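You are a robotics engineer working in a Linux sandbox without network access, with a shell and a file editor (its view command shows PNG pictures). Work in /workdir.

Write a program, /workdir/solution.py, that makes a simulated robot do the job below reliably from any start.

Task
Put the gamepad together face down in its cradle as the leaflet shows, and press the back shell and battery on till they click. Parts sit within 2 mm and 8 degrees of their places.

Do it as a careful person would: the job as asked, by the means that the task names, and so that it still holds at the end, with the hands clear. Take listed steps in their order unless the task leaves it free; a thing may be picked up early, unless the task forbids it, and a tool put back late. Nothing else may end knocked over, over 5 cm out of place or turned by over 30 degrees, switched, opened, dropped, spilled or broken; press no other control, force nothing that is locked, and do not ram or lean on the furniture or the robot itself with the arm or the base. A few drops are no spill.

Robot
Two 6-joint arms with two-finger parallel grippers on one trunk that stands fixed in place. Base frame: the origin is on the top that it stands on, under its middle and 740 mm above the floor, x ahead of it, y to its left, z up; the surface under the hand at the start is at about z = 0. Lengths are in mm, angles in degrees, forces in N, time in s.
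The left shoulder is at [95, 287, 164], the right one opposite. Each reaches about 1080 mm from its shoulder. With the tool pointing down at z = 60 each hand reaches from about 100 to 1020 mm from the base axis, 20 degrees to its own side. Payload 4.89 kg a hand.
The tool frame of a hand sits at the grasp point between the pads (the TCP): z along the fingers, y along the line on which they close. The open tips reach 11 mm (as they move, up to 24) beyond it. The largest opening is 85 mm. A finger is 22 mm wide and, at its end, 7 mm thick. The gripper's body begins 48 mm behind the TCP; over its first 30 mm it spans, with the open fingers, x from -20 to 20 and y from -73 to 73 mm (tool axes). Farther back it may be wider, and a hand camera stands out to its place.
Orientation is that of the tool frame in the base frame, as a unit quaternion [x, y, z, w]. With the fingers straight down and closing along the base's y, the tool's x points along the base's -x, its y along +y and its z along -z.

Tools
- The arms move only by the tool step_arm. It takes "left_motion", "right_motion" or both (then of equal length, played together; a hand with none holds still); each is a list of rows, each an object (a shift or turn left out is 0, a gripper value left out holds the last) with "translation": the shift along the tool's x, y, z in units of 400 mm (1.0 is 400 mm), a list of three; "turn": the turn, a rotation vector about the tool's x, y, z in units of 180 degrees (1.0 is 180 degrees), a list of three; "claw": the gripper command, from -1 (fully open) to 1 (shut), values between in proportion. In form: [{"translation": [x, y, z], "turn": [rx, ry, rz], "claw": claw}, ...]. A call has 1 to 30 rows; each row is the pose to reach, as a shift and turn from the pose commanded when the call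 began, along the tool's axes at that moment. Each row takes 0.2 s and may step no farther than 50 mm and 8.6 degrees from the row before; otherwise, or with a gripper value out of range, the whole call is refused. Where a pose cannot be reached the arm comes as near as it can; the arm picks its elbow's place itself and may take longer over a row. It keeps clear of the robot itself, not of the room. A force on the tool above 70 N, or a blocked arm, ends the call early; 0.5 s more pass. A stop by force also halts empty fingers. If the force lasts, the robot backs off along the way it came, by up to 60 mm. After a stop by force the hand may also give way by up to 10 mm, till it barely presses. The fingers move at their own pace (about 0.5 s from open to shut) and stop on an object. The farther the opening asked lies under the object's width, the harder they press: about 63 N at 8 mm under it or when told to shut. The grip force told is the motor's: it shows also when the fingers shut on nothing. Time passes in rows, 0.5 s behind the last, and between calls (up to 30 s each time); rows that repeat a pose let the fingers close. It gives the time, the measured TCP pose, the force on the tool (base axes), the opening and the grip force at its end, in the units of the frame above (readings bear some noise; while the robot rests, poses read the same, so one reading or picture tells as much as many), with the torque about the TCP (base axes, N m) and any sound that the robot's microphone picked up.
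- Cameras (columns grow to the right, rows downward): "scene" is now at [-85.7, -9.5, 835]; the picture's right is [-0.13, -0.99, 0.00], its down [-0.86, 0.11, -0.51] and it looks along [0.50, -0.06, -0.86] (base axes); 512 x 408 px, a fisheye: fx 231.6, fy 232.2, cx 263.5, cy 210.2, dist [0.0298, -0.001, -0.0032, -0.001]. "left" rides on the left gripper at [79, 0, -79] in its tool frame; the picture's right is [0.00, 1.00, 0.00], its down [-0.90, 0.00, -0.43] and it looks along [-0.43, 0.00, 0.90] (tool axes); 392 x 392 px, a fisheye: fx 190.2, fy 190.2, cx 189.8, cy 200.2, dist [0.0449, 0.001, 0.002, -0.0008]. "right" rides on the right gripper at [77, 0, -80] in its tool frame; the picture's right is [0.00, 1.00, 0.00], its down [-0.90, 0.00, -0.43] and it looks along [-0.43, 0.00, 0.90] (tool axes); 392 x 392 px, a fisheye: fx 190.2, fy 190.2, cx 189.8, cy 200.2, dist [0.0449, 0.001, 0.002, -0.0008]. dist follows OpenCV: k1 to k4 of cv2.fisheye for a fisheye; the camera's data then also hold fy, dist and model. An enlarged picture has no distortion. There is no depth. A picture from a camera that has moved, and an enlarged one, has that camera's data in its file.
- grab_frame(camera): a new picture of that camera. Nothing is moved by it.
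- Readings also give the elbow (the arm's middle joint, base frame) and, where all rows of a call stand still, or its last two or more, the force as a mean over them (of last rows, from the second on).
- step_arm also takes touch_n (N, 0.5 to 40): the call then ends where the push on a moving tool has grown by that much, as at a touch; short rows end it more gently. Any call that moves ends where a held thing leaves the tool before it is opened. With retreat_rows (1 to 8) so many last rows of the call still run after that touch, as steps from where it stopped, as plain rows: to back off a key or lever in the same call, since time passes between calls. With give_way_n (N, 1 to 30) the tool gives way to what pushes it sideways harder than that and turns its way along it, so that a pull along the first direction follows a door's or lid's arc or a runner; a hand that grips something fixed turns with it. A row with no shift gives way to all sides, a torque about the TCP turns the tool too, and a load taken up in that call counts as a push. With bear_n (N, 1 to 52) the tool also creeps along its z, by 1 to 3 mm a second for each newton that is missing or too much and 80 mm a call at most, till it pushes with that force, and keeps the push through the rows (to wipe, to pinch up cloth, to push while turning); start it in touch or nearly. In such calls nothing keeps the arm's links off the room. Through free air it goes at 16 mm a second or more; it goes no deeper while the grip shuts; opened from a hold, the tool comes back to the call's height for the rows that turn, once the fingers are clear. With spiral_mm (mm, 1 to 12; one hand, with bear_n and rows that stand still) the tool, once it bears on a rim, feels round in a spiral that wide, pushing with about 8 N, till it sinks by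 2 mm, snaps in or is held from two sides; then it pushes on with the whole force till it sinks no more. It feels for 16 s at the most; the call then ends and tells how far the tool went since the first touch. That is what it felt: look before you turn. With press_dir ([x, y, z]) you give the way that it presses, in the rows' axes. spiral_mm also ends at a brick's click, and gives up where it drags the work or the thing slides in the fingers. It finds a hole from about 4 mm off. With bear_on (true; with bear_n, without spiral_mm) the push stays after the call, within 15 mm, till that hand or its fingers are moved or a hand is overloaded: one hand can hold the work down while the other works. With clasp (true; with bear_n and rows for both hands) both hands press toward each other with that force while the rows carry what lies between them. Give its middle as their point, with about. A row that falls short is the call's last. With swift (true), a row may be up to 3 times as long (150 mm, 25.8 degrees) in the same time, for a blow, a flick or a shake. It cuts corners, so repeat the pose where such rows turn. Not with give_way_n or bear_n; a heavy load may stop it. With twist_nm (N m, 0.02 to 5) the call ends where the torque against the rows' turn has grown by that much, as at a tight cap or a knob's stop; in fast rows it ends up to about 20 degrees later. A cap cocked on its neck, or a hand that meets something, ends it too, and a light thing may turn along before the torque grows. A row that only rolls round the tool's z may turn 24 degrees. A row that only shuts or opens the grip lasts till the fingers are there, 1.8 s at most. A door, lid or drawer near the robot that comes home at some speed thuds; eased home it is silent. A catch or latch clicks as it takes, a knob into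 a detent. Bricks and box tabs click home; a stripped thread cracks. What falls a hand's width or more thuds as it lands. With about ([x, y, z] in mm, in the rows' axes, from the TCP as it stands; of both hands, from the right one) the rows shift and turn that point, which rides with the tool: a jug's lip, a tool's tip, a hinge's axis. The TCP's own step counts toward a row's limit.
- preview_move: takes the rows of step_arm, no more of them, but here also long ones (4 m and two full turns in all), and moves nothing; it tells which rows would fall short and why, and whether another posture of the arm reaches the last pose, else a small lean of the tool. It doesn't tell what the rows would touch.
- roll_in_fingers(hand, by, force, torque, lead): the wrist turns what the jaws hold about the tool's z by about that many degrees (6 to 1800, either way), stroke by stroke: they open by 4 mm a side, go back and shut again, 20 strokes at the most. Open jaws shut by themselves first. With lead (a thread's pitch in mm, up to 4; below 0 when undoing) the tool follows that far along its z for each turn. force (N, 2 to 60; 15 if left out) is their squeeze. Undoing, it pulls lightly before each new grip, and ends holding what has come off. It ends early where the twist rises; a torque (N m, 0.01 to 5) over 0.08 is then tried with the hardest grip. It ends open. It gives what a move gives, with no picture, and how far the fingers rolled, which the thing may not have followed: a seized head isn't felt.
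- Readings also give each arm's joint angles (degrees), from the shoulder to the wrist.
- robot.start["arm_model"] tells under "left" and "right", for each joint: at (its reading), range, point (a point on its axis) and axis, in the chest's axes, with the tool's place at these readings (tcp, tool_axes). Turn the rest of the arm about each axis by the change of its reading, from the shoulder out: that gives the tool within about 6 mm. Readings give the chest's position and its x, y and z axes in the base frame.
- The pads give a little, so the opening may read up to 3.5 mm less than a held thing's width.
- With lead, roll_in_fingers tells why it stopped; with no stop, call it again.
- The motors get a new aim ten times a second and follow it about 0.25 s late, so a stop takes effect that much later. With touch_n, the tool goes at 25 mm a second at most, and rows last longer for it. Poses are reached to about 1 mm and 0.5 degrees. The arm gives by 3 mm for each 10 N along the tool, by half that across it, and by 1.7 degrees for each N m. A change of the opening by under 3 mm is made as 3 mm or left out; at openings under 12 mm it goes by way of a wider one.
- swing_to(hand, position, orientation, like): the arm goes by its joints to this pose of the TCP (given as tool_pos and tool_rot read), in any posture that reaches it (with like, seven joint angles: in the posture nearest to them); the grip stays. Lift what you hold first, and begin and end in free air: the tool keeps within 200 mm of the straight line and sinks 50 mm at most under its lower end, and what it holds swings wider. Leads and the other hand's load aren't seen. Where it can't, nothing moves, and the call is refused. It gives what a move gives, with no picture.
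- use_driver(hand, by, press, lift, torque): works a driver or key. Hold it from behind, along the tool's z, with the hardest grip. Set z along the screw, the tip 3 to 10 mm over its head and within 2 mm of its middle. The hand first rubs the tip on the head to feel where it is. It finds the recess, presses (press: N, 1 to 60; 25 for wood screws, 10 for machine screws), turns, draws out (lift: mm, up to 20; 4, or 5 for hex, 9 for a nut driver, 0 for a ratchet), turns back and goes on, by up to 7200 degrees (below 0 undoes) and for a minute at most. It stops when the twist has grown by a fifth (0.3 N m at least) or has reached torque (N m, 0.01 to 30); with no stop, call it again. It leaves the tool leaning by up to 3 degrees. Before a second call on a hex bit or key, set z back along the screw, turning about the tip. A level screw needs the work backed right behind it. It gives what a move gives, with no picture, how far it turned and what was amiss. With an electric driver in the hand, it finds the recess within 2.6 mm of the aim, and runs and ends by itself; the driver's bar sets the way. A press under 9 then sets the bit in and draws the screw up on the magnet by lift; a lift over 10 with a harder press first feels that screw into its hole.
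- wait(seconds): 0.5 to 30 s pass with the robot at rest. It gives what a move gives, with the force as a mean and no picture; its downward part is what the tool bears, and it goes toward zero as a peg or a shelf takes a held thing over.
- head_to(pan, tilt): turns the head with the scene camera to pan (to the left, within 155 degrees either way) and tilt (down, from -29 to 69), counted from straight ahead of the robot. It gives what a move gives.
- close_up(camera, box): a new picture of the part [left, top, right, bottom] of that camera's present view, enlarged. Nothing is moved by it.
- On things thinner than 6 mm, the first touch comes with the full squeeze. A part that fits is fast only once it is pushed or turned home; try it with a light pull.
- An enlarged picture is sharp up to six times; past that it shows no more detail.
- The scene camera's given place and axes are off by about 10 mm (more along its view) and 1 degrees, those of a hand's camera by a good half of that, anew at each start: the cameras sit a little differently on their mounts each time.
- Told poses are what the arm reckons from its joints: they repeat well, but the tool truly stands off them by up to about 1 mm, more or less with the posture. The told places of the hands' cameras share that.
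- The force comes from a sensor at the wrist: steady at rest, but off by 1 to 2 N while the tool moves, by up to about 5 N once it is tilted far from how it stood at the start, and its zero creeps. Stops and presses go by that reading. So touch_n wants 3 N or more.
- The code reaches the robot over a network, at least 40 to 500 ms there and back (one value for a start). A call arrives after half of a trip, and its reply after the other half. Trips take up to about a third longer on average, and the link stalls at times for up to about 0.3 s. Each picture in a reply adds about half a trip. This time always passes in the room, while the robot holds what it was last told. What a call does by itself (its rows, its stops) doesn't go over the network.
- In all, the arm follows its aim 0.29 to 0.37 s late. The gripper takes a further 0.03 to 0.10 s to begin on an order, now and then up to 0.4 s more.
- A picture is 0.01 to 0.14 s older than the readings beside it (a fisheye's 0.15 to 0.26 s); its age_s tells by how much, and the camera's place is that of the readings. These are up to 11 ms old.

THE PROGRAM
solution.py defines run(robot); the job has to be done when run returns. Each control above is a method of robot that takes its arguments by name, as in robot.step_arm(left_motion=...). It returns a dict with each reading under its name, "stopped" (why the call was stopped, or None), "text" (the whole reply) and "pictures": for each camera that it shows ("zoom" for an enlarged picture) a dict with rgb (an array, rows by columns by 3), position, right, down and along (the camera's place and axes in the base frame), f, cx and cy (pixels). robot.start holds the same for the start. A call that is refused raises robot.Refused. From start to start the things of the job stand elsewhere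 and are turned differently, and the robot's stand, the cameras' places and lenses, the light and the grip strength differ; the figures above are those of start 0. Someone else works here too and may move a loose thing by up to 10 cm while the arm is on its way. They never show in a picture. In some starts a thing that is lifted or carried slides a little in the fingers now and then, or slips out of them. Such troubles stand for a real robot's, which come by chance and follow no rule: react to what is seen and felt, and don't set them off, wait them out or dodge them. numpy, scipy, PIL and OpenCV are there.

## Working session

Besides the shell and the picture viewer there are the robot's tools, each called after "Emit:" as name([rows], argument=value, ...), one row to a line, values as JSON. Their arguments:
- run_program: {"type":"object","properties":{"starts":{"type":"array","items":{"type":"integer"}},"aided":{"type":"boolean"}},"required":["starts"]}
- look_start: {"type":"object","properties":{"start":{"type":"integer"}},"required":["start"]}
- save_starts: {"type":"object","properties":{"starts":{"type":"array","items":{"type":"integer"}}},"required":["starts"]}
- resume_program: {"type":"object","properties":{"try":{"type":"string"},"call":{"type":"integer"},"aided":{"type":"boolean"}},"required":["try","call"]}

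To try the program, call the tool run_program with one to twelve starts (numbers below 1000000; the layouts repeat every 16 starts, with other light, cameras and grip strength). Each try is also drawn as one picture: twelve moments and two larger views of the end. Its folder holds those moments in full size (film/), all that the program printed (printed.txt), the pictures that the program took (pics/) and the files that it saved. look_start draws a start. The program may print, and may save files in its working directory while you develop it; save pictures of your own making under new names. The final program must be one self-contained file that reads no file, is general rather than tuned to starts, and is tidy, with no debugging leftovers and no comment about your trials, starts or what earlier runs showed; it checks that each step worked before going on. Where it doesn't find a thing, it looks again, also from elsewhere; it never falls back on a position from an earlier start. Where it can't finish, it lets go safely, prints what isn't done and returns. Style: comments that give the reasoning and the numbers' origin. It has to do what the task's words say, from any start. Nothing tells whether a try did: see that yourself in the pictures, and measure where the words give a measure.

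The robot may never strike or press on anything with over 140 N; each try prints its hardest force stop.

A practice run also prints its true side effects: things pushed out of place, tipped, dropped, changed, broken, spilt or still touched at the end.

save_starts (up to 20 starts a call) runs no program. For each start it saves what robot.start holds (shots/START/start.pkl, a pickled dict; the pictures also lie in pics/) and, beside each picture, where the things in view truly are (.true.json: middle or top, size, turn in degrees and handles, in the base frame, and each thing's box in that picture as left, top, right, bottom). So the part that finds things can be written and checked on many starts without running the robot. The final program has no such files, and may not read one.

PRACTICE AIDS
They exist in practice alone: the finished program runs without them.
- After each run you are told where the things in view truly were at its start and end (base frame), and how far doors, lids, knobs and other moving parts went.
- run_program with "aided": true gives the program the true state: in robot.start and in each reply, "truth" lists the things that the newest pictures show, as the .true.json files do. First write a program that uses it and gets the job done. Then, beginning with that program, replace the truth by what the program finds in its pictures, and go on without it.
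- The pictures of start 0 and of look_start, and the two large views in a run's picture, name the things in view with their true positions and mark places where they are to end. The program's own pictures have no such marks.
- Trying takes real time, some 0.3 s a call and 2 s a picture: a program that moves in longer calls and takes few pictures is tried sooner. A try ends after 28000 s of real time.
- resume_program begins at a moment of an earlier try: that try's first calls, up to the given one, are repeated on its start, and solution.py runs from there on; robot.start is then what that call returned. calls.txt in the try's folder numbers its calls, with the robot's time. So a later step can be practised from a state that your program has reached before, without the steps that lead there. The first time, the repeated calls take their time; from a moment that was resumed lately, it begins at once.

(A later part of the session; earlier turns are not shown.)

```bash
cd /workdir && sed -n 1,270p src/g_work.py
```

```text
# ---------------------------------------------------------------------------
# Taking parts and putting them in
# ---------------------------------------------------------------------------

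CLEAR_Z = 58.0       # 7 mm over the back shell on the gamepad, and over the tub and the pole's foot
CARRY_Z = 100.0      # TCP height at which any held part is above that
# Shifts and turns at which a part is tried in its hole, with a new look before each round.
# The tightest holes leave 0.3 mm a side, which is 1.5 degrees at the cross key's arms.
SEARCHES = [[(0, 0, 0), (0.6, 0, 0), (-0.6, 0, 0), (0, 0.6, 0), (0, -0.6, 0)],
            [(0, 0, 0), (0, 0, 1.5), (0, 0, -1.5), (0.6, 0.6, 0), (-0.6, -0.6, 0), (-0.6, 0.6, 0), (0.6, -0.6, 0)],
            [(x, y, 0) for x, y in circle(0, 0, 1.3)[::4]]]


class Held:
    """A part between the fingers, with its pose in the tool's frame."""

    def __init__(self, kind, T, width):
        self.kind, self.T, self.width = kind, T, width


class Fitter:
    def __init__(self, rig):
        self.rig, self.arm = rig, rig.right
        self.bench = Bench(rig)
        self.held = None
        self.start_afresh()

    def start_afresh(self, last_seen=None):
        """Forgets what has been tried on the last part."""
        self.last_seen, self.left_at, self.shunned, self.misses, self.drags = last_seen, None, [], 0, 0

    def ground(self, kind, point):
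        """What the fingers have to stay above round this point, while they hold a part of this kind."""
        return Terrain(point, self.bench.things()).widened(0, kind.berth)

    # Taking

    def choose(self, kind, sighting, goal, rough=False):
        """The best transfer that the arm can do, the route to its start and the pose at its end; else None."""
        arm, refused = self.arm, []
        terrain = Terrain(sighting.T[:3, 3], self.bench.things())
        keep('choose', self, kind, sighting, goal.poses, arm.pose, arm.joints)
        for transfer in transfers(kind, sighting, terrain, goal, arm.pose, rough):
            if any(turn_between(transfer.take, T) < 14 and distance(transfer.take, T) < 25 for T in refused + self.shunned):
                continue
            put = next((T for T in transfer.puts[:12] if arm.can_stand(T)), None)
            if put is None:
                continue
            take = transfer.take
            route = arm.can_stand(take) and arm.plan(take @ pose(-STANDOFF * Z), [take, shifted(take, 40 * Z)],
                                                     transfer.grasp.width + PICK_GAPE, HOVER_Z)
            if route:
                note('chose', rough, 'cost %.1f w %d lean %.0f/%.0f yaw %.0f/%.0f refused %d' % (transfer.cost, transfer.grasp.width, leans(take[None])[0], leans(put[None])[0], yaw_and_lean(take[:3, :3])[0], yaw_and_lean(put[:3, :3])[0], len(refused)), apply(inv(take) @ sighting.T, kind.solid.middle).round(1))
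                return transfer, route, put
            refused.append(take)
            if len(refused) > 60:
                break
        return None

    def look_again(self, kind, sighting):
        """The part's pose as the hand sees it just before it goes in.

        The arm's own error changes with its posture, and someone may have moved the part meanwhile.
        """
        T, bench = sighting.T, self.bench
        pictures, others = [self.arm.zoom(apply(T, kind.solid.corners), 10)], bench.kit()
        ways = doubt(1.5, 2.0)
        # One picture does not tell a part's height, but the ground under it does.
        if bench.hovering(kind, T) is not None:
            if tilt_of(T) < 1:
                ways = doubt(3.0, (0, 0, 4.0 * (kind is not CROSS)))
            ways[2] = 0
        rough = search_pose(pictures, kind.solid, [T], grid_of(5, 0.7), 1.0, others, kind.colours)[0]
        fit = max((judged(pictures, kind, refit(pictures, kind.solid, start, ways, others)) for start in (rough.T, T)),
                  key=lambda fit: fit.score)
        note('again', (fit.T[:3, 3] - sighting.T[:3, 3]).round(2), 'turn %.1f tilt %.1f support %.2f share %.2f in %.2f' % (turn_between(fit.T, T), tilt_of(fit.T), fit.support, fit.share, fit.inside))
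        keep('again', bench, pictures, kind, sighting.T, fit.T)
        # Glare may wash the colour out of a single picture.
        if fit.share < (0.33 if fit.inside > 0.25 else 0.55):
            raise Failed('the %s is no longer where it was seen' % kind.name)
        return fit.T

    def take(self, kind, sighting, transfer, route):
        arm, width = self.arm, transfer.grasp.width
        # A grip that fails is not tried again at this place.
        self.shunned.append(transfer.take)
        self.misses += 1
        arm.go(route, width + PICK_GAPE)
        arm.anchor()
        T = self.look_again(kind, sighting)
        take = T @ inv(sighting.T) @ transfer.take
        above = take @ pose(Z * (apply(inv(take) @ T, kind.solid.corners)[:, 2].min() - tip_depth(width) - 3))
        if kind is PAD and transfer.room < 0.8:
            # A pad that lies flat offers so little that the tips have to graze the ground: each miss takes them deeper.
            take = shifted(take, -Z * 0.5 * min(self.misses - 1, 2))
        rows = straight(arm.aim, above, 4) + straight(above, take, 1.5)
        stopped = arm.play(rows + rows[-1:] * 2, touch_n=TOUCH_N + 1)
        off = (inv(take) @ arm.pose)[:3, 3]
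        note('down', off.round(2), '%.2f' % turn_between(take, arm.pose), arm.force, stopped)
        if off[2] < -1.2:
            raise Failed('the fingers met something beside the %s' % kind.name)
        # In a rough grip the part turns narrower as it is squeezed, so the fingers follow it.
        for further in (0, 3, 6, 9) if transfer.grasp.rough else (0,):
            arm.play([arm.aim] * 2, max(width - kind.squeeze - further, 0))
            if arm.read('grip_force') > 8:
                break
        # The fingers bring the part to their middle.
        seen = inv(arm.pose) @ T
        self.held = Held(kind, shifted(seen, Y * (inv(transfer.grasp.T) - seen)[1, 3]), width)
        note('closed', arm.opening, arm.read('grip_force'), arm.force)
        self.check_hold()
        self.shunned.pop()
        self.misses = 0
        clear = shifted(arm.aim, 12 * Z)
        arm.follow(straight(arm.aim, clear, 4) + straight(clear, shifted(clear, 28 * Z), 14))
        self.check_hold()

    def holding(self):
        # Fingers that have reached their opening with nothing between them read 0.1 to 0.3 N.
        return self.arm.read('grip_force') > 1.2 and 2 < self.arm.opening < self.held.width + 2

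    def check_hold(self):
        if not self.holding():
            note('hold', self.arm.opening, self.arm.read('grip_force'))
            raise Failed('the %s is not held as meant' % self.held.kind.name)

    def carry(self, end):
        """Carries the part low, so that it does not fall far if it slips."""
        held = self.held
        points = np.vstack([apply(held.T, held.kind.solid.corners), hand_skin(held.width, held.width)])
        hanging = max(-(points @ T[2, :3]).min() for T in (self.arm.pose, end))
        self.arm.travel(end, height=min(CLEAR_Z + hanging, CARRY_Z))
        self.check_hold()
        self.arm.anchor()

    # Putting in

    def see_held(self, pictures, height_known=False):
        """Measures how the part sits in the fingers, and gives its pose.

        One camera hardly tells a shift along the fingers from one toward itself, so the first is
        taken to be as at the grip, unless the picture shows that the part has slid.
        """
        held, tool = self.held, self.arm.pose
        expected = tool @ held.T
        fit = refit(pictures, held.kind.solid, expected, doubt((1.0, 0.5, 0.2), (1.0, 2.0, 1.0), tool[:3, :3]))
        middle = held.kind.solid.middle
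        if not height_known and (fit.support < 0.25 or np.linalg.norm(apply(fit.T, middle) - apply(expected, middle)) > 1.0):
            guesses = [tool @ nudged(held.T, apply(held.T, middle), np.r_[0, 0, 0, 0, pitch, 0]) for pitch in range(-24, 25, 6)]
            slides = np.array([[x, 0, z] for x in (-2, 0, 2) for z in range(-2, 9)]) @ tool[:3, :3].T
            ways = doubt((1.0, 0.5, 3.0), (1.0, 6.0, 1.0), tool[:3, :3])
            starts = [expected] + [rough.T for rough in search_pose(pictures, held.kind.solid, guesses, slides, 1.0)[:2]]
            fit = max((refit(pictures, held.kind.solid, T, ways) for T in starts), key=lambda fit: fit.support)
        note('held', (tool[:3, :3].T @ (apply(fit.T, middle) - apply(expected, middle))).round(2), (tool[:3, :3].T @ rotvec(fit.T[:3, :3] @ expected[:3, :3].T)).round(1), 'support %.2f share %.2f' % (fit.support, fit.share))
        if fit.support < 0.15:
            raise Failed('the %s does not show between the fingers' % held.kind.name)
        held.T = inv(tool) @ fit.T
        return fit.T

    def see_arms(self):
        """Measures how the held cross key is turned: on the table its arms lay in the shadow of its disc."""
        arm, solid = self.arm, CROSS.solid
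        picture = arm.zoom(apply(arm.pose @ self.held.T, solid.corners), 6)
        keep('arms', self, picture, arm.pose)
        T, turns = self.see_held([picture]), np.arange(-45, 45, 0.5)
        scores = np.zeros(len(turns))
        for k, turned in enumerate(T @ flat(0, 0, 0, turn) for turn in turns):
            edges = Edges(picture, solid, turned, keep=solid.points[:, 2] < 7.5)
            if len(edges) >= 3:
                edges.match(turned, 0.5)
                scores[k] = edges.weights @ (np.exp(-(edges.misses(turned) / 0.35) ** 2) - 0.3)
        turn = turns[np.argmax(scores + np.roll(scores, 1) + np.roll(scores, -1))]
        note('arms', turn, [(float(turns[k]), round(float(scores[k]), 1)) for k in np.argsort(-scores)[:8]])
        self.held.T = self.held.T @ flat(0, 0, 0, turn)

    def see_gamepad(self, pictures, hiding=()):
        """Measures where the gamepad is for the arm in its present posture.

        The cradle stands fast and always shows, so it tells the arm's error here. The shell that
        lies on top then only adds its play in the cradle, which is half a millimetre.
        """
        bench, hiding = self.bench, list(hiding)
        cradle = refit(pictures, CRADLE, bench.cradle, doubt(0.7, 0.25), bench.gamepad() + hiding)
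        if cradle.support < 0.15:
            raise Failed('the cradle does not show')
        bench.shell, fit = cradle.T @ bench.nest, cradle
        for solid, T in [(solid, T) for solid, T in bench.gamepad() if solid in (FACE.solid, BACK.solid)][-1:]:
            others = [thing for thing in bench.gamepad() if thing[0] is not solid] + hiding + [(CRADLE, cradle.T)]
            fit = fit_pose(pictures, solid, T, doubt((0.4, 0.4, 0.2), (0.05, 0.05, 0.3)), (1.0, 0.7, 0.5, 0.4), others, likely=True)
            if fit.support > 0.3:
                bench.shell = fit.T @ inv(T) @ bench.shell
                nest = inv(cradle.T) @ bench.shell
                bench.nest = flat(*np.clip(nest[:2, 3], -0.8, 0.8), bench.nest[2, 3], heading(nest[:3, 0]))
        note('gamepad', (cradle.T[:3, 3] - bench.cradle[:3, 3]).round(2), (inv(cradle.T) @ bench.shell)[:3, 3].round(2), '%.2f' % heading(bench.nest[:3, 0]), 'support %.2f %.2f' % (cradle.support, fit.support))

    def see_both(self, seat, height_known=False):
        """Pictures of the held part over its seat; gives the tool's pose that seats it."""
        arm, kind = self.arm, self.held.kind
        corners = np.vstack([apply(T, kind.solid.corners) for T in (arm.pose @ self.held.T, self.bench.shell @ seat)])
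        pictures = [arm.zoom(apply(self.bench.shell, FACE.solid.corners), 12), arm.zoom(corners, 8)]
        keep('both', self, pictures, seat, arm.pose)
        part = self.see_held(pictures[1:], height_known)
        self.see_gamepad(pictures, [(kind.solid, part)])
        return kind.nearest(self.bench.shell @ seat, part) @ inv(self.held.T)

    def lower(self, seated, start, end, touch=TOUCH_N):
        """Goes to start (mm over the seat) and feels its way down to end. Gives the height that it reached."""
        arm, solid = self.arm, self.held.kind.solid
        begin, foot = shifted(seated, Z * start), apply(self.held.T, solid.middle * [1, 1, 0])
        if arm.aim[2, 3] > begin[2, 3] + 3:
            arm.play(straight(arm.aim, shifted(begin, Z * (arm.aim[2, 3] - begin[2, 3]))))
        # The lean may lift the part's rim by 0.6 mm.
        arm.poise(begin, foot, min(2.0, 35 / solid.radius))
        note('begin', (apply(arm.pose, foot) - apply(begin, foot)).round(2), rotvec(arm.pose[:3, :3] @ begin[:3, :3].T).round(2), arm.force)
        rest = arm.force
        finish = shifted(arm.aim, Z * (seated[2, 3] + end - arm.aim[2, 3]))
        stopped = arm.play(straight(arm.aim, finish, 0.8) + [finish] * 2, touch_n=touch)
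        note('lower to %.1f:' % end, (apply(arm.pose, foot) - apply(seated, foot)).round(2), (arm.force - rest).round(1), stopped and stopped[:60])
        self.check_hold()
        return arm.pose[2, 3] - seated[2, 3]

    def feel_in(self, seated, search):
        """Lowers the part toward its seat; where it meets a rim, it lifts and tries at the next shift and turn.

        Gives how far over its seat the part is when its hole guides it; else None.
        """
        arm, kind = self.arm, self.held.kind
        lift = self.release_height(seated)
        guided = max(lift + 1.0, min(kind.drop, kind.entry - 2))
        start, touch = max(kind.entry, lift) + 2.5, TOUCH_N
        for x, y, turn in search:
            tried = nudged(seated, apply(seated @ self.held.T, kind.solid.middle), np.r_[x, y, 0, 0, 0, turn])
            # Where the fingers have room, the part is put right down on its seat.
            height = self.lower(tried, start, lift if lift > 0.3 else -1.0, touch)
            if height <= guided:
                return height - lift
            # A little more force lets the slope at a hole's mouth take the part in.
            start, touch = height + 2, TOUCH_N + 2
            arm.move(shifted(arm.aim, 2 * Z))
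        return None

    def release_height(self, seated):
        """How far over its seat the part has to be let go for the fingers to have room."""
        terrain = self.ground(self.held.kind, seated[:3, 3])
        for margin in (0.5, 0.0):
            lift = lifts(terrain.widened(margin), seated[None], self.held.width)[0]
            if lift < self.held.kind.drop + 1 - 2 * margin:
                return lift
        raise Failed('as the %s sits in the fingers, they have no room at its seat' % self.held.kind.name)

    def put_in(self, seat, put):
        arm, kind = self.arm, self.held.kind
        hover = max(24.0, kind.entry + 20) + (0 if kind.small else 10)
        if kind is CROSS:
            self.see_arms()
        seated = kind.nearest(self.bench.shell @ seat, put @ self.held.T) @ inv(self.held.T)
        self.carry(shifted(seated, max(hover, self.release_height(seated)) * Z))
        taken = self.held.T
        seated = self.see_both(seat)
        if turn_between(taken, self.held.T) > 14:
            raise Failed('the %s has slid too far in the fingers' % kind.name)
        for search in SEARCHES:
            spare = self.feel_in(seated, search)
            if spare is not None:
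                if spare < -0.6:
                    arm.move(shifted(arm.aim, -spare * Z))
                self.let_go(RELEASE_GAPE, 30 * Z)
                return
```

```bash
cd /workdir && sed -n 271,530p src/g_work.py
```

```text
            arm.move(shifted(seated, hover * Z), step=8)
            arm.anchor()
            seated = self.see_both(seat, True)
        raise Failed('the %s does not go in' % kind.name)

    def let_go(self, gape, away):
        arm = self.arm
        arm.play([arm.aim] * 2, self.held.width + gape)
        self.left_at = arm.pose @ self.held.T
        self.last_seen = apply(self.left_at, self.held.kind.solid.middle)
        self.held = None
        clear = shifted(arm.aim, away * 0.4)
        arm.follow(straight(arm.aim, clear, 4) + straight(clear, shifted(arm.aim, away), 10))

    # Checking and pressing home

    def see_in_seat(self, kind, seat):
        """Looks at the part that was just put in; gives its pose in the seat's frame, or None if it does not show there."""
        arm, bench, solid = self.arm, self.bench, kind.solid
        corners = apply(bench.shell @ seat, solid.corners)
        pictures = [arm.zoom(apply(bench.shell, FACE.solid.corners), 12), arm.zoom(corners, 12)]
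        keep('seat', self, pictures, kind, seat)
        if kind not in (FACE, BACK):
            self.see_gamepad(pictures, [(solid, bench.shell @ seat)])
        return self.off_seat(pictures[1:], kind, seat)

    def off_seat(self, pictures, kind, seat):
        bench, solid = self.bench, kind.solid
        place = bench.shell @ seat
        others = [(other, T) for other, T in bench.gamepad() if other is not solid] + [(CRADLE, bench.cradle)]
        # In its seat a part is held sideways, so what the picture shows as a shift is mostly height.
        ways = doubt((0.3, 0.3, 2.0), 2.0)
        fit = refit(pictures, solid, place, ways, others)
        tilts = [rot(bearing(azimuth, 90), 150 / solid.radius) for azimuth in range(0, 360, 60)]
        guesses = [nudged(shifted(place, 5 * Z), apply(place, solid.middle), np.r_[0, 0, 0, rotvec(R)]) for R in [np.eye(3)] + tilts]
        rough = search_pose(pictures, solid, guesses, grid_of(1, 1, range(-3, 6)), 1.0, others)
        raised = max((refit(pictures, solid, guess.T, 2 * ways, others) for guess in rough[:2]), key=lambda fit: fit.support)
        if raised.support > fit.support + 0.05:
            fit = raised
        off = inv(place) @ fit.T
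        note('CHECK', kind.name, off[:3, 3].round(2), rotvec(off[:3, :3]).round(1), 'support %.2f share %.2f' % (fit.support, fit.share), 'raised %.2f' % raised.support)
        return off if fit.support > 0.25 else None

    def press(self, point, force, leeway):
        """Presses on the point with the shut finger tips, harder and harder up to that force, till something snaps in."""
        arm, snaps = self.arm, self.rig.snaps
        self.set_tips_on(point, leeway)
        for push in np.linspace(0, force, int(np.ceil(force / 13)) + 1)[1:]:
            if self.rig.snaps == snaps:
                stopped = arm.play([arm.aim] * 4, bear_n=float(push))
                note('press', push, arm.pose[:3, 3] - point - tip_depth(0) * Z, arm.force, stopped)
        arm.lift_off()

    def set_tips_on(self, point, leeway):
        """Touches the point with the shut fingers, turned so that they keep off what stands beside it."""
        present = yaw_and_lean(self.arm.pose[:3, :3])[0]
        terrain = Terrain(point, self.bench.things()).widened(1.0)
        yaws = sorted(range(-180, 180, 15), key=lambda yaw: abs(wrap(yaw - present)) / 100 - min(
            terrain.gaps(pose(point + tip_depth(0) * Z, tool_rotation(yaw))[None], hand_skin(0, 0))[0], 0) * 5)
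        self.arm.touch_down(point, yaws, leeway)

    @staticmethod
    def sits(kind, off):
        """Whether a part that is so far off its seat is in it. The job allows 2 mm and 8 degrees; looking errs a little."""
        shift = apply(off, kind.solid.middle) - kind.solid.middle
        # The cross key's turn does not show, but it only gets down to its seat when turned right.
        turn = tilt_of(off) if kind is CROSS else turn_between(kind.nearest(off, np.eye(4)), np.eye(4))
        return np.linalg.norm(shift[:2]) < 1.4 and -2.5 < shift[2] < 1.3 + kind.proud and turn < min(6.0, 150 / kind.solid.radius)

    def settle(self, kind, seat):
        """Sees to it that the part just let go sits in its seat. Tells whether it does."""
        for attempt in range(3):
            off = self.see_in_seat(kind, seat)
            if off is None:
                return False
            if self.sits(kind, off):
                return True
            if attempt < 2:
                rise = max(apply(off, kind.top)[2] - kind.top[2], 0)
                self.press(apply(self.bench.shell @ seat, kind.top) + Z * rise / 2, 6.0, rise / 2 + 3)
        return False

    def strays(self, steps):
        """Those of these parts that lie open to view, and from neither of two sides are seen to sit in their seats."""
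        arm, bench = self.arm, self.bench
        terrain = Terrain(bench.shell[:3, 3], bench.gamepad())
        tops = [apply(bench.shell @ seat, kind.top) for kind, seat in steps]
        doubted = [step for step, top in zip(steps, tops) if step[0] is not FACE and terrain.at(top) < top[2] + 1]
        middle, looks = apply(bench.shell, FACE.solid.middle), 0
        for side in (180, 0, 270, 90):
            if doubted and looks < 2 and arm.look_from(middle, middle + 215 * bearing(side, 22)):
                halves = [arm.zoom(apply(bench.shell, FACE.solid.corners[FACE.solid.corners[:, 1] * sign > -20]), 5) for sign in (1, -1)]
                keep('strays', self, halves, doubted)
                self.see_gamepad(halves)
                offs = [self.off_seat([halves[int(seat[1, 3] < 0)]], kind, seat) for kind, seat in doubted]
                doubted = [step for step, off in zip(doubted, offs) if off is None or not self.sits(step[0], off)]
                looks += 1
                note('STRAYS', [kind.name for kind, _ in doubted])
        return doubted if looks else []

    def click_home(self, kind, seat):
        """Presses the part on: catches take with up to 45 N, and 52 N is the most that the arm can bear on."""
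        self.press(apply(self.bench.shell @ seat, kind.top) + Z * kind.proud / 2, 52.0, kind.proud / 2 + 3)

    # Parts that lie on their side, and mishaps

    def open_ground(self, kind, attitudes):
        """Goals on free places of the kit board, for the part in one of these attitudes, at best the first."""
        bench = self.bench
        # A pad that is to topple may fall a little farther, which lets the hand lean more.
        drop = 11.0 if kind is PAD and 30 < tilt_of(attitudes[0]) < 90 else 3.5 + kind.berth
        for spot in bench.free_spots(kind):
            poses, costs = [], []
            for R, yaw, S in itertools.product(attitudes, range(0, 360, 30), kind.symmetries[:1] + kind.symmetries[kind.spins:]):
                poses.append(lying_at(kind.solid, rot(Z, yaw) @ R, spot, spot[2]) @ S)
                # A part on its side is next taken from where its top points, so that had best be toward the arm.
                away = (rot(Z, yaw) @ R @ Z) @ unit((spot - self.arm.chain.base) * [1, 1, 0])
                costs.append(0.15 * abs(tilt_of(R) - tilt_of(attitudes[0])) + 2 * away * (tilt_of(R) > 30))
            terrain = self.ground(kind, spot).raised(bench.loose_things())
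            on_something = terrain.widened(3.0).gaps(np.array(poses), kind.solid.points) < -4
            yield Goal(poses, terrain, drop, costs + 20 * on_something)

    def rearrange(self, kind, sighting):
        """Brings a part that cannot go straight in one step nearer to that.

        It is set down in the open: upright if one grip allows it, else on its side, else as it lies.
        Where its proper faces are out of reach, any grip has to do; where there is none, it is dragged out.
        """
        stages = [(rolled(0, 10), False), ([sighting.T[:3, :3]], False)]
        if kind.small and kind is not PAD:
            stages.append(([sighting.T[:3, :3]], True))
        if tilt_of(sighting.T) > 105:
            # A pad cannot rest on its side: turned past upright, it topples onto its back.
            stages.insert(1, (rolled(60, 65, 70, 75, 80) if kind is PAD else rolled(80, 90, 70, 100, 110), False))
        for attitudes, rough in stages:
            for goal in self.open_ground(kind, attitudes):
                choice = self.choose(kind, sighting, goal, rough)
                if choice:
                    transfer, route, put = choice
                    self.take(kind, sighting, transfer, route)
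                    self.set_down(put)
                    return
        self.drag(kind, sighting)

    def drag(self, kind, sighting):
        """Bears lightly on the part with the shut fingers, whose rubber holds it better than the table does, and moves it."""
        arm, middle = self.arm, apply(sighting.T, kind.solid.middle)
        move = roomier(kind, sighting, Terrain(middle, self.bench.things()))
        self.drags += 1
        if move is None or self.drags > 2:
            # Any stir may leave it lying better; each goes another way than those before.
            move = np.r_[10 * bearing(heading(OPEN_PLACE - middle) + 137 * (self.drags - 1), 90), 0, 0, 0]
        heights = apply(sighting.T, kind.solid.corners)[:, 2]
        # A part that is no higher than the board is touched on its outer side.
        aside = unit(move[:3]) * 4 * (heights.max() < self.bench.cradle[2, 3] + 1.5)
        self.set_tips_on(np.r_[middle[:2], heights.max()] + aside, 4 + np.ptp(heights) / 2)
        note('drag', move)
        arm.play([arm.aim] * 2 + dragged(arm.aim, middle, move), bear_n=4, touch_n=12)
        arm.lift_off()
        self.last_seen = middle + move[:3]

    def set_down(self, put):
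        """Lowers the held part onto the kit board, till it touches or the hand nearly does, and lets go."""
        arm, kind = self.arm, self.held.kind
        self.carry(shifted(put, 25 * Z))
        lowest = min(apply(arm.aim @ self.held.T, kind.solid.corners)[:, 2].min() + 3 - 3 * kind.berth,
                     apply(arm.aim, hand_skin(self.held.width, self.held.width))[:, 2].min() - 0.5 - kind.berth)
        self.lower(shifted(arm.aim, Z * (self.bench.cradle[2, 3] - lowest)), 9.0, 0.0)
        arm.move(shifted(arm.aim, 0.7 * Z))
        self.let_go(PICK_GAPE, -25 * arm.pose[:3, 2] + 15 * Z)

    def free_hand(self):
        """After a mishap: lifts the hand clear, and sets down whatever it still holds."""
        arm, held = self.arm, self.held
        if held:
            self.last_seen = apply(arm.pose @ held.T, held.kind.solid.middle)
            if not self.holding():
                arm.play([arm.aim] * 2, max(held.width, arm.opening) + RELEASE_GAPE)
                self.held = None
                self.last_seen[2] = Terrain(self.last_seen, self.bench.things()).at(self.last_seen) + held.kind.solid.middle[2]
        arm.play(straight(arm.aim, shifted(arm.aim, Z * max(0, CARRY_Z - arm.aim[2, 3])), 10))
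        if self.held:
            for goal in self.open_ground(held.kind, rolled(0)):
                for _, put in goal.options(Grasp(inv(held.T), held.width)):
                    if arm.can_stand(put) and arm.plan(shifted(put, 25 * Z), [put], height=CARRY_Z):
                        return self.set_down(put)
            raise Failed('there is no place to set the %s down' % held.kind.name)

    def bring(self, kind, seat):
        """Finds a part of this kind and does what it needs next.

        Tells whether it is then seen to be in. For a part that clips on, only its snap tells that.
        """
        bench = self.bench
        if self.misses == 3:
            # What three grips in a row have missed may only look like the part, so other spots come first.
            bench.passed_over.setdefault(kind, []).append(self.last_seen)
            self.last_seen, self.misses = None, 0
        sighting = bench.find(kind, self.last_seen)
        self.last_seen = apply(sighting.T, kind.solid.middle)
        place = bench.shell @ seat
        if not self.sits(kind, inv(place) @ sighting.T):
            if kind is CROSS and self.left_at is not None and distance(self.left_at, sighting.T) < 4 and tilt_of(sighting.T) < 10:
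                sighting.T = pose(sighting.T[:3, 3], levelled(self.left_at)[:3, :3])
            goal = Goal([place @ S for S in kind.symmetries], self.ground(kind, place[:3, 3]), kind.drop)
            choice = tilt_of(sighting.T) < 40 and self.choose(kind, sighting, goal)
            if not choice:
                self.rearrange(kind, sighting)
                return False
            transfer, route, put = choice
            self.take(kind, sighting, transfer, route)
            self.put_in(seat, put)
            if not self.settle(kind, seat):
                return False
        if kind.proud:
            self.click_home(kind, seat)
        return not kind.proud

    def fit(self, kind, seat, last_seen=None):
        """Brings a part of this kind into its seat (in the face shell's frame), trying again after mishaps."""
        self.start_afresh(last_seen)
        note('=====', kind.name, 't', self.rig.reading['t'])
        snaps, done = self.rig.snaps, False
        # A part that lies badly takes up to five rounds; the others are for mishaps.
        for attempt in range(20):
            try:
                done = self.bring(kind, seat)
            except Lost:
                raise
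            except MISHAPS as trouble:
                print('%s: %s' % (kind.name, trouble))
                note('TROUBLE', trouble if isinstance(trouble, Failed) else _tb.format_exc())
                self.free_hand()
            if done or kind.proud and self.rig.snaps > snaps:
                self.bench.fitted.append((kind.solid, seat))
                return
        raise Failed('the %s could not be put in' % kind.name)

    def refit_strays(self, steps):
        """Before these parts are covered, sees to it that none has been knocked out of its seat."""
        bench = self.bench
        for kind, seat in self.strays(steps):
            print('%s: it is no longer seen in its seat' % kind.name)
            bench.fitted = [(solid, T) for solid, T in bench.fitted if T is not seat]
            self.fit(kind, seat, apply(bench.shell @ seat, kind.solid.middle))

    def let_go_safely(self):
        """Sets down what the hand holds: on a free place, else right where it is."""
        try:
            self.free_hand()
        except Failed:
            if self.held:
                arm = self.arm
                arm.play(straight(arm.aim, shifted(arm.aim, -Z * (arm.aim[2, 3] - 15)), 4), touch_n=TOUCH_N)
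                self.let_go(PICK_GAPE, 50 * Z)
```

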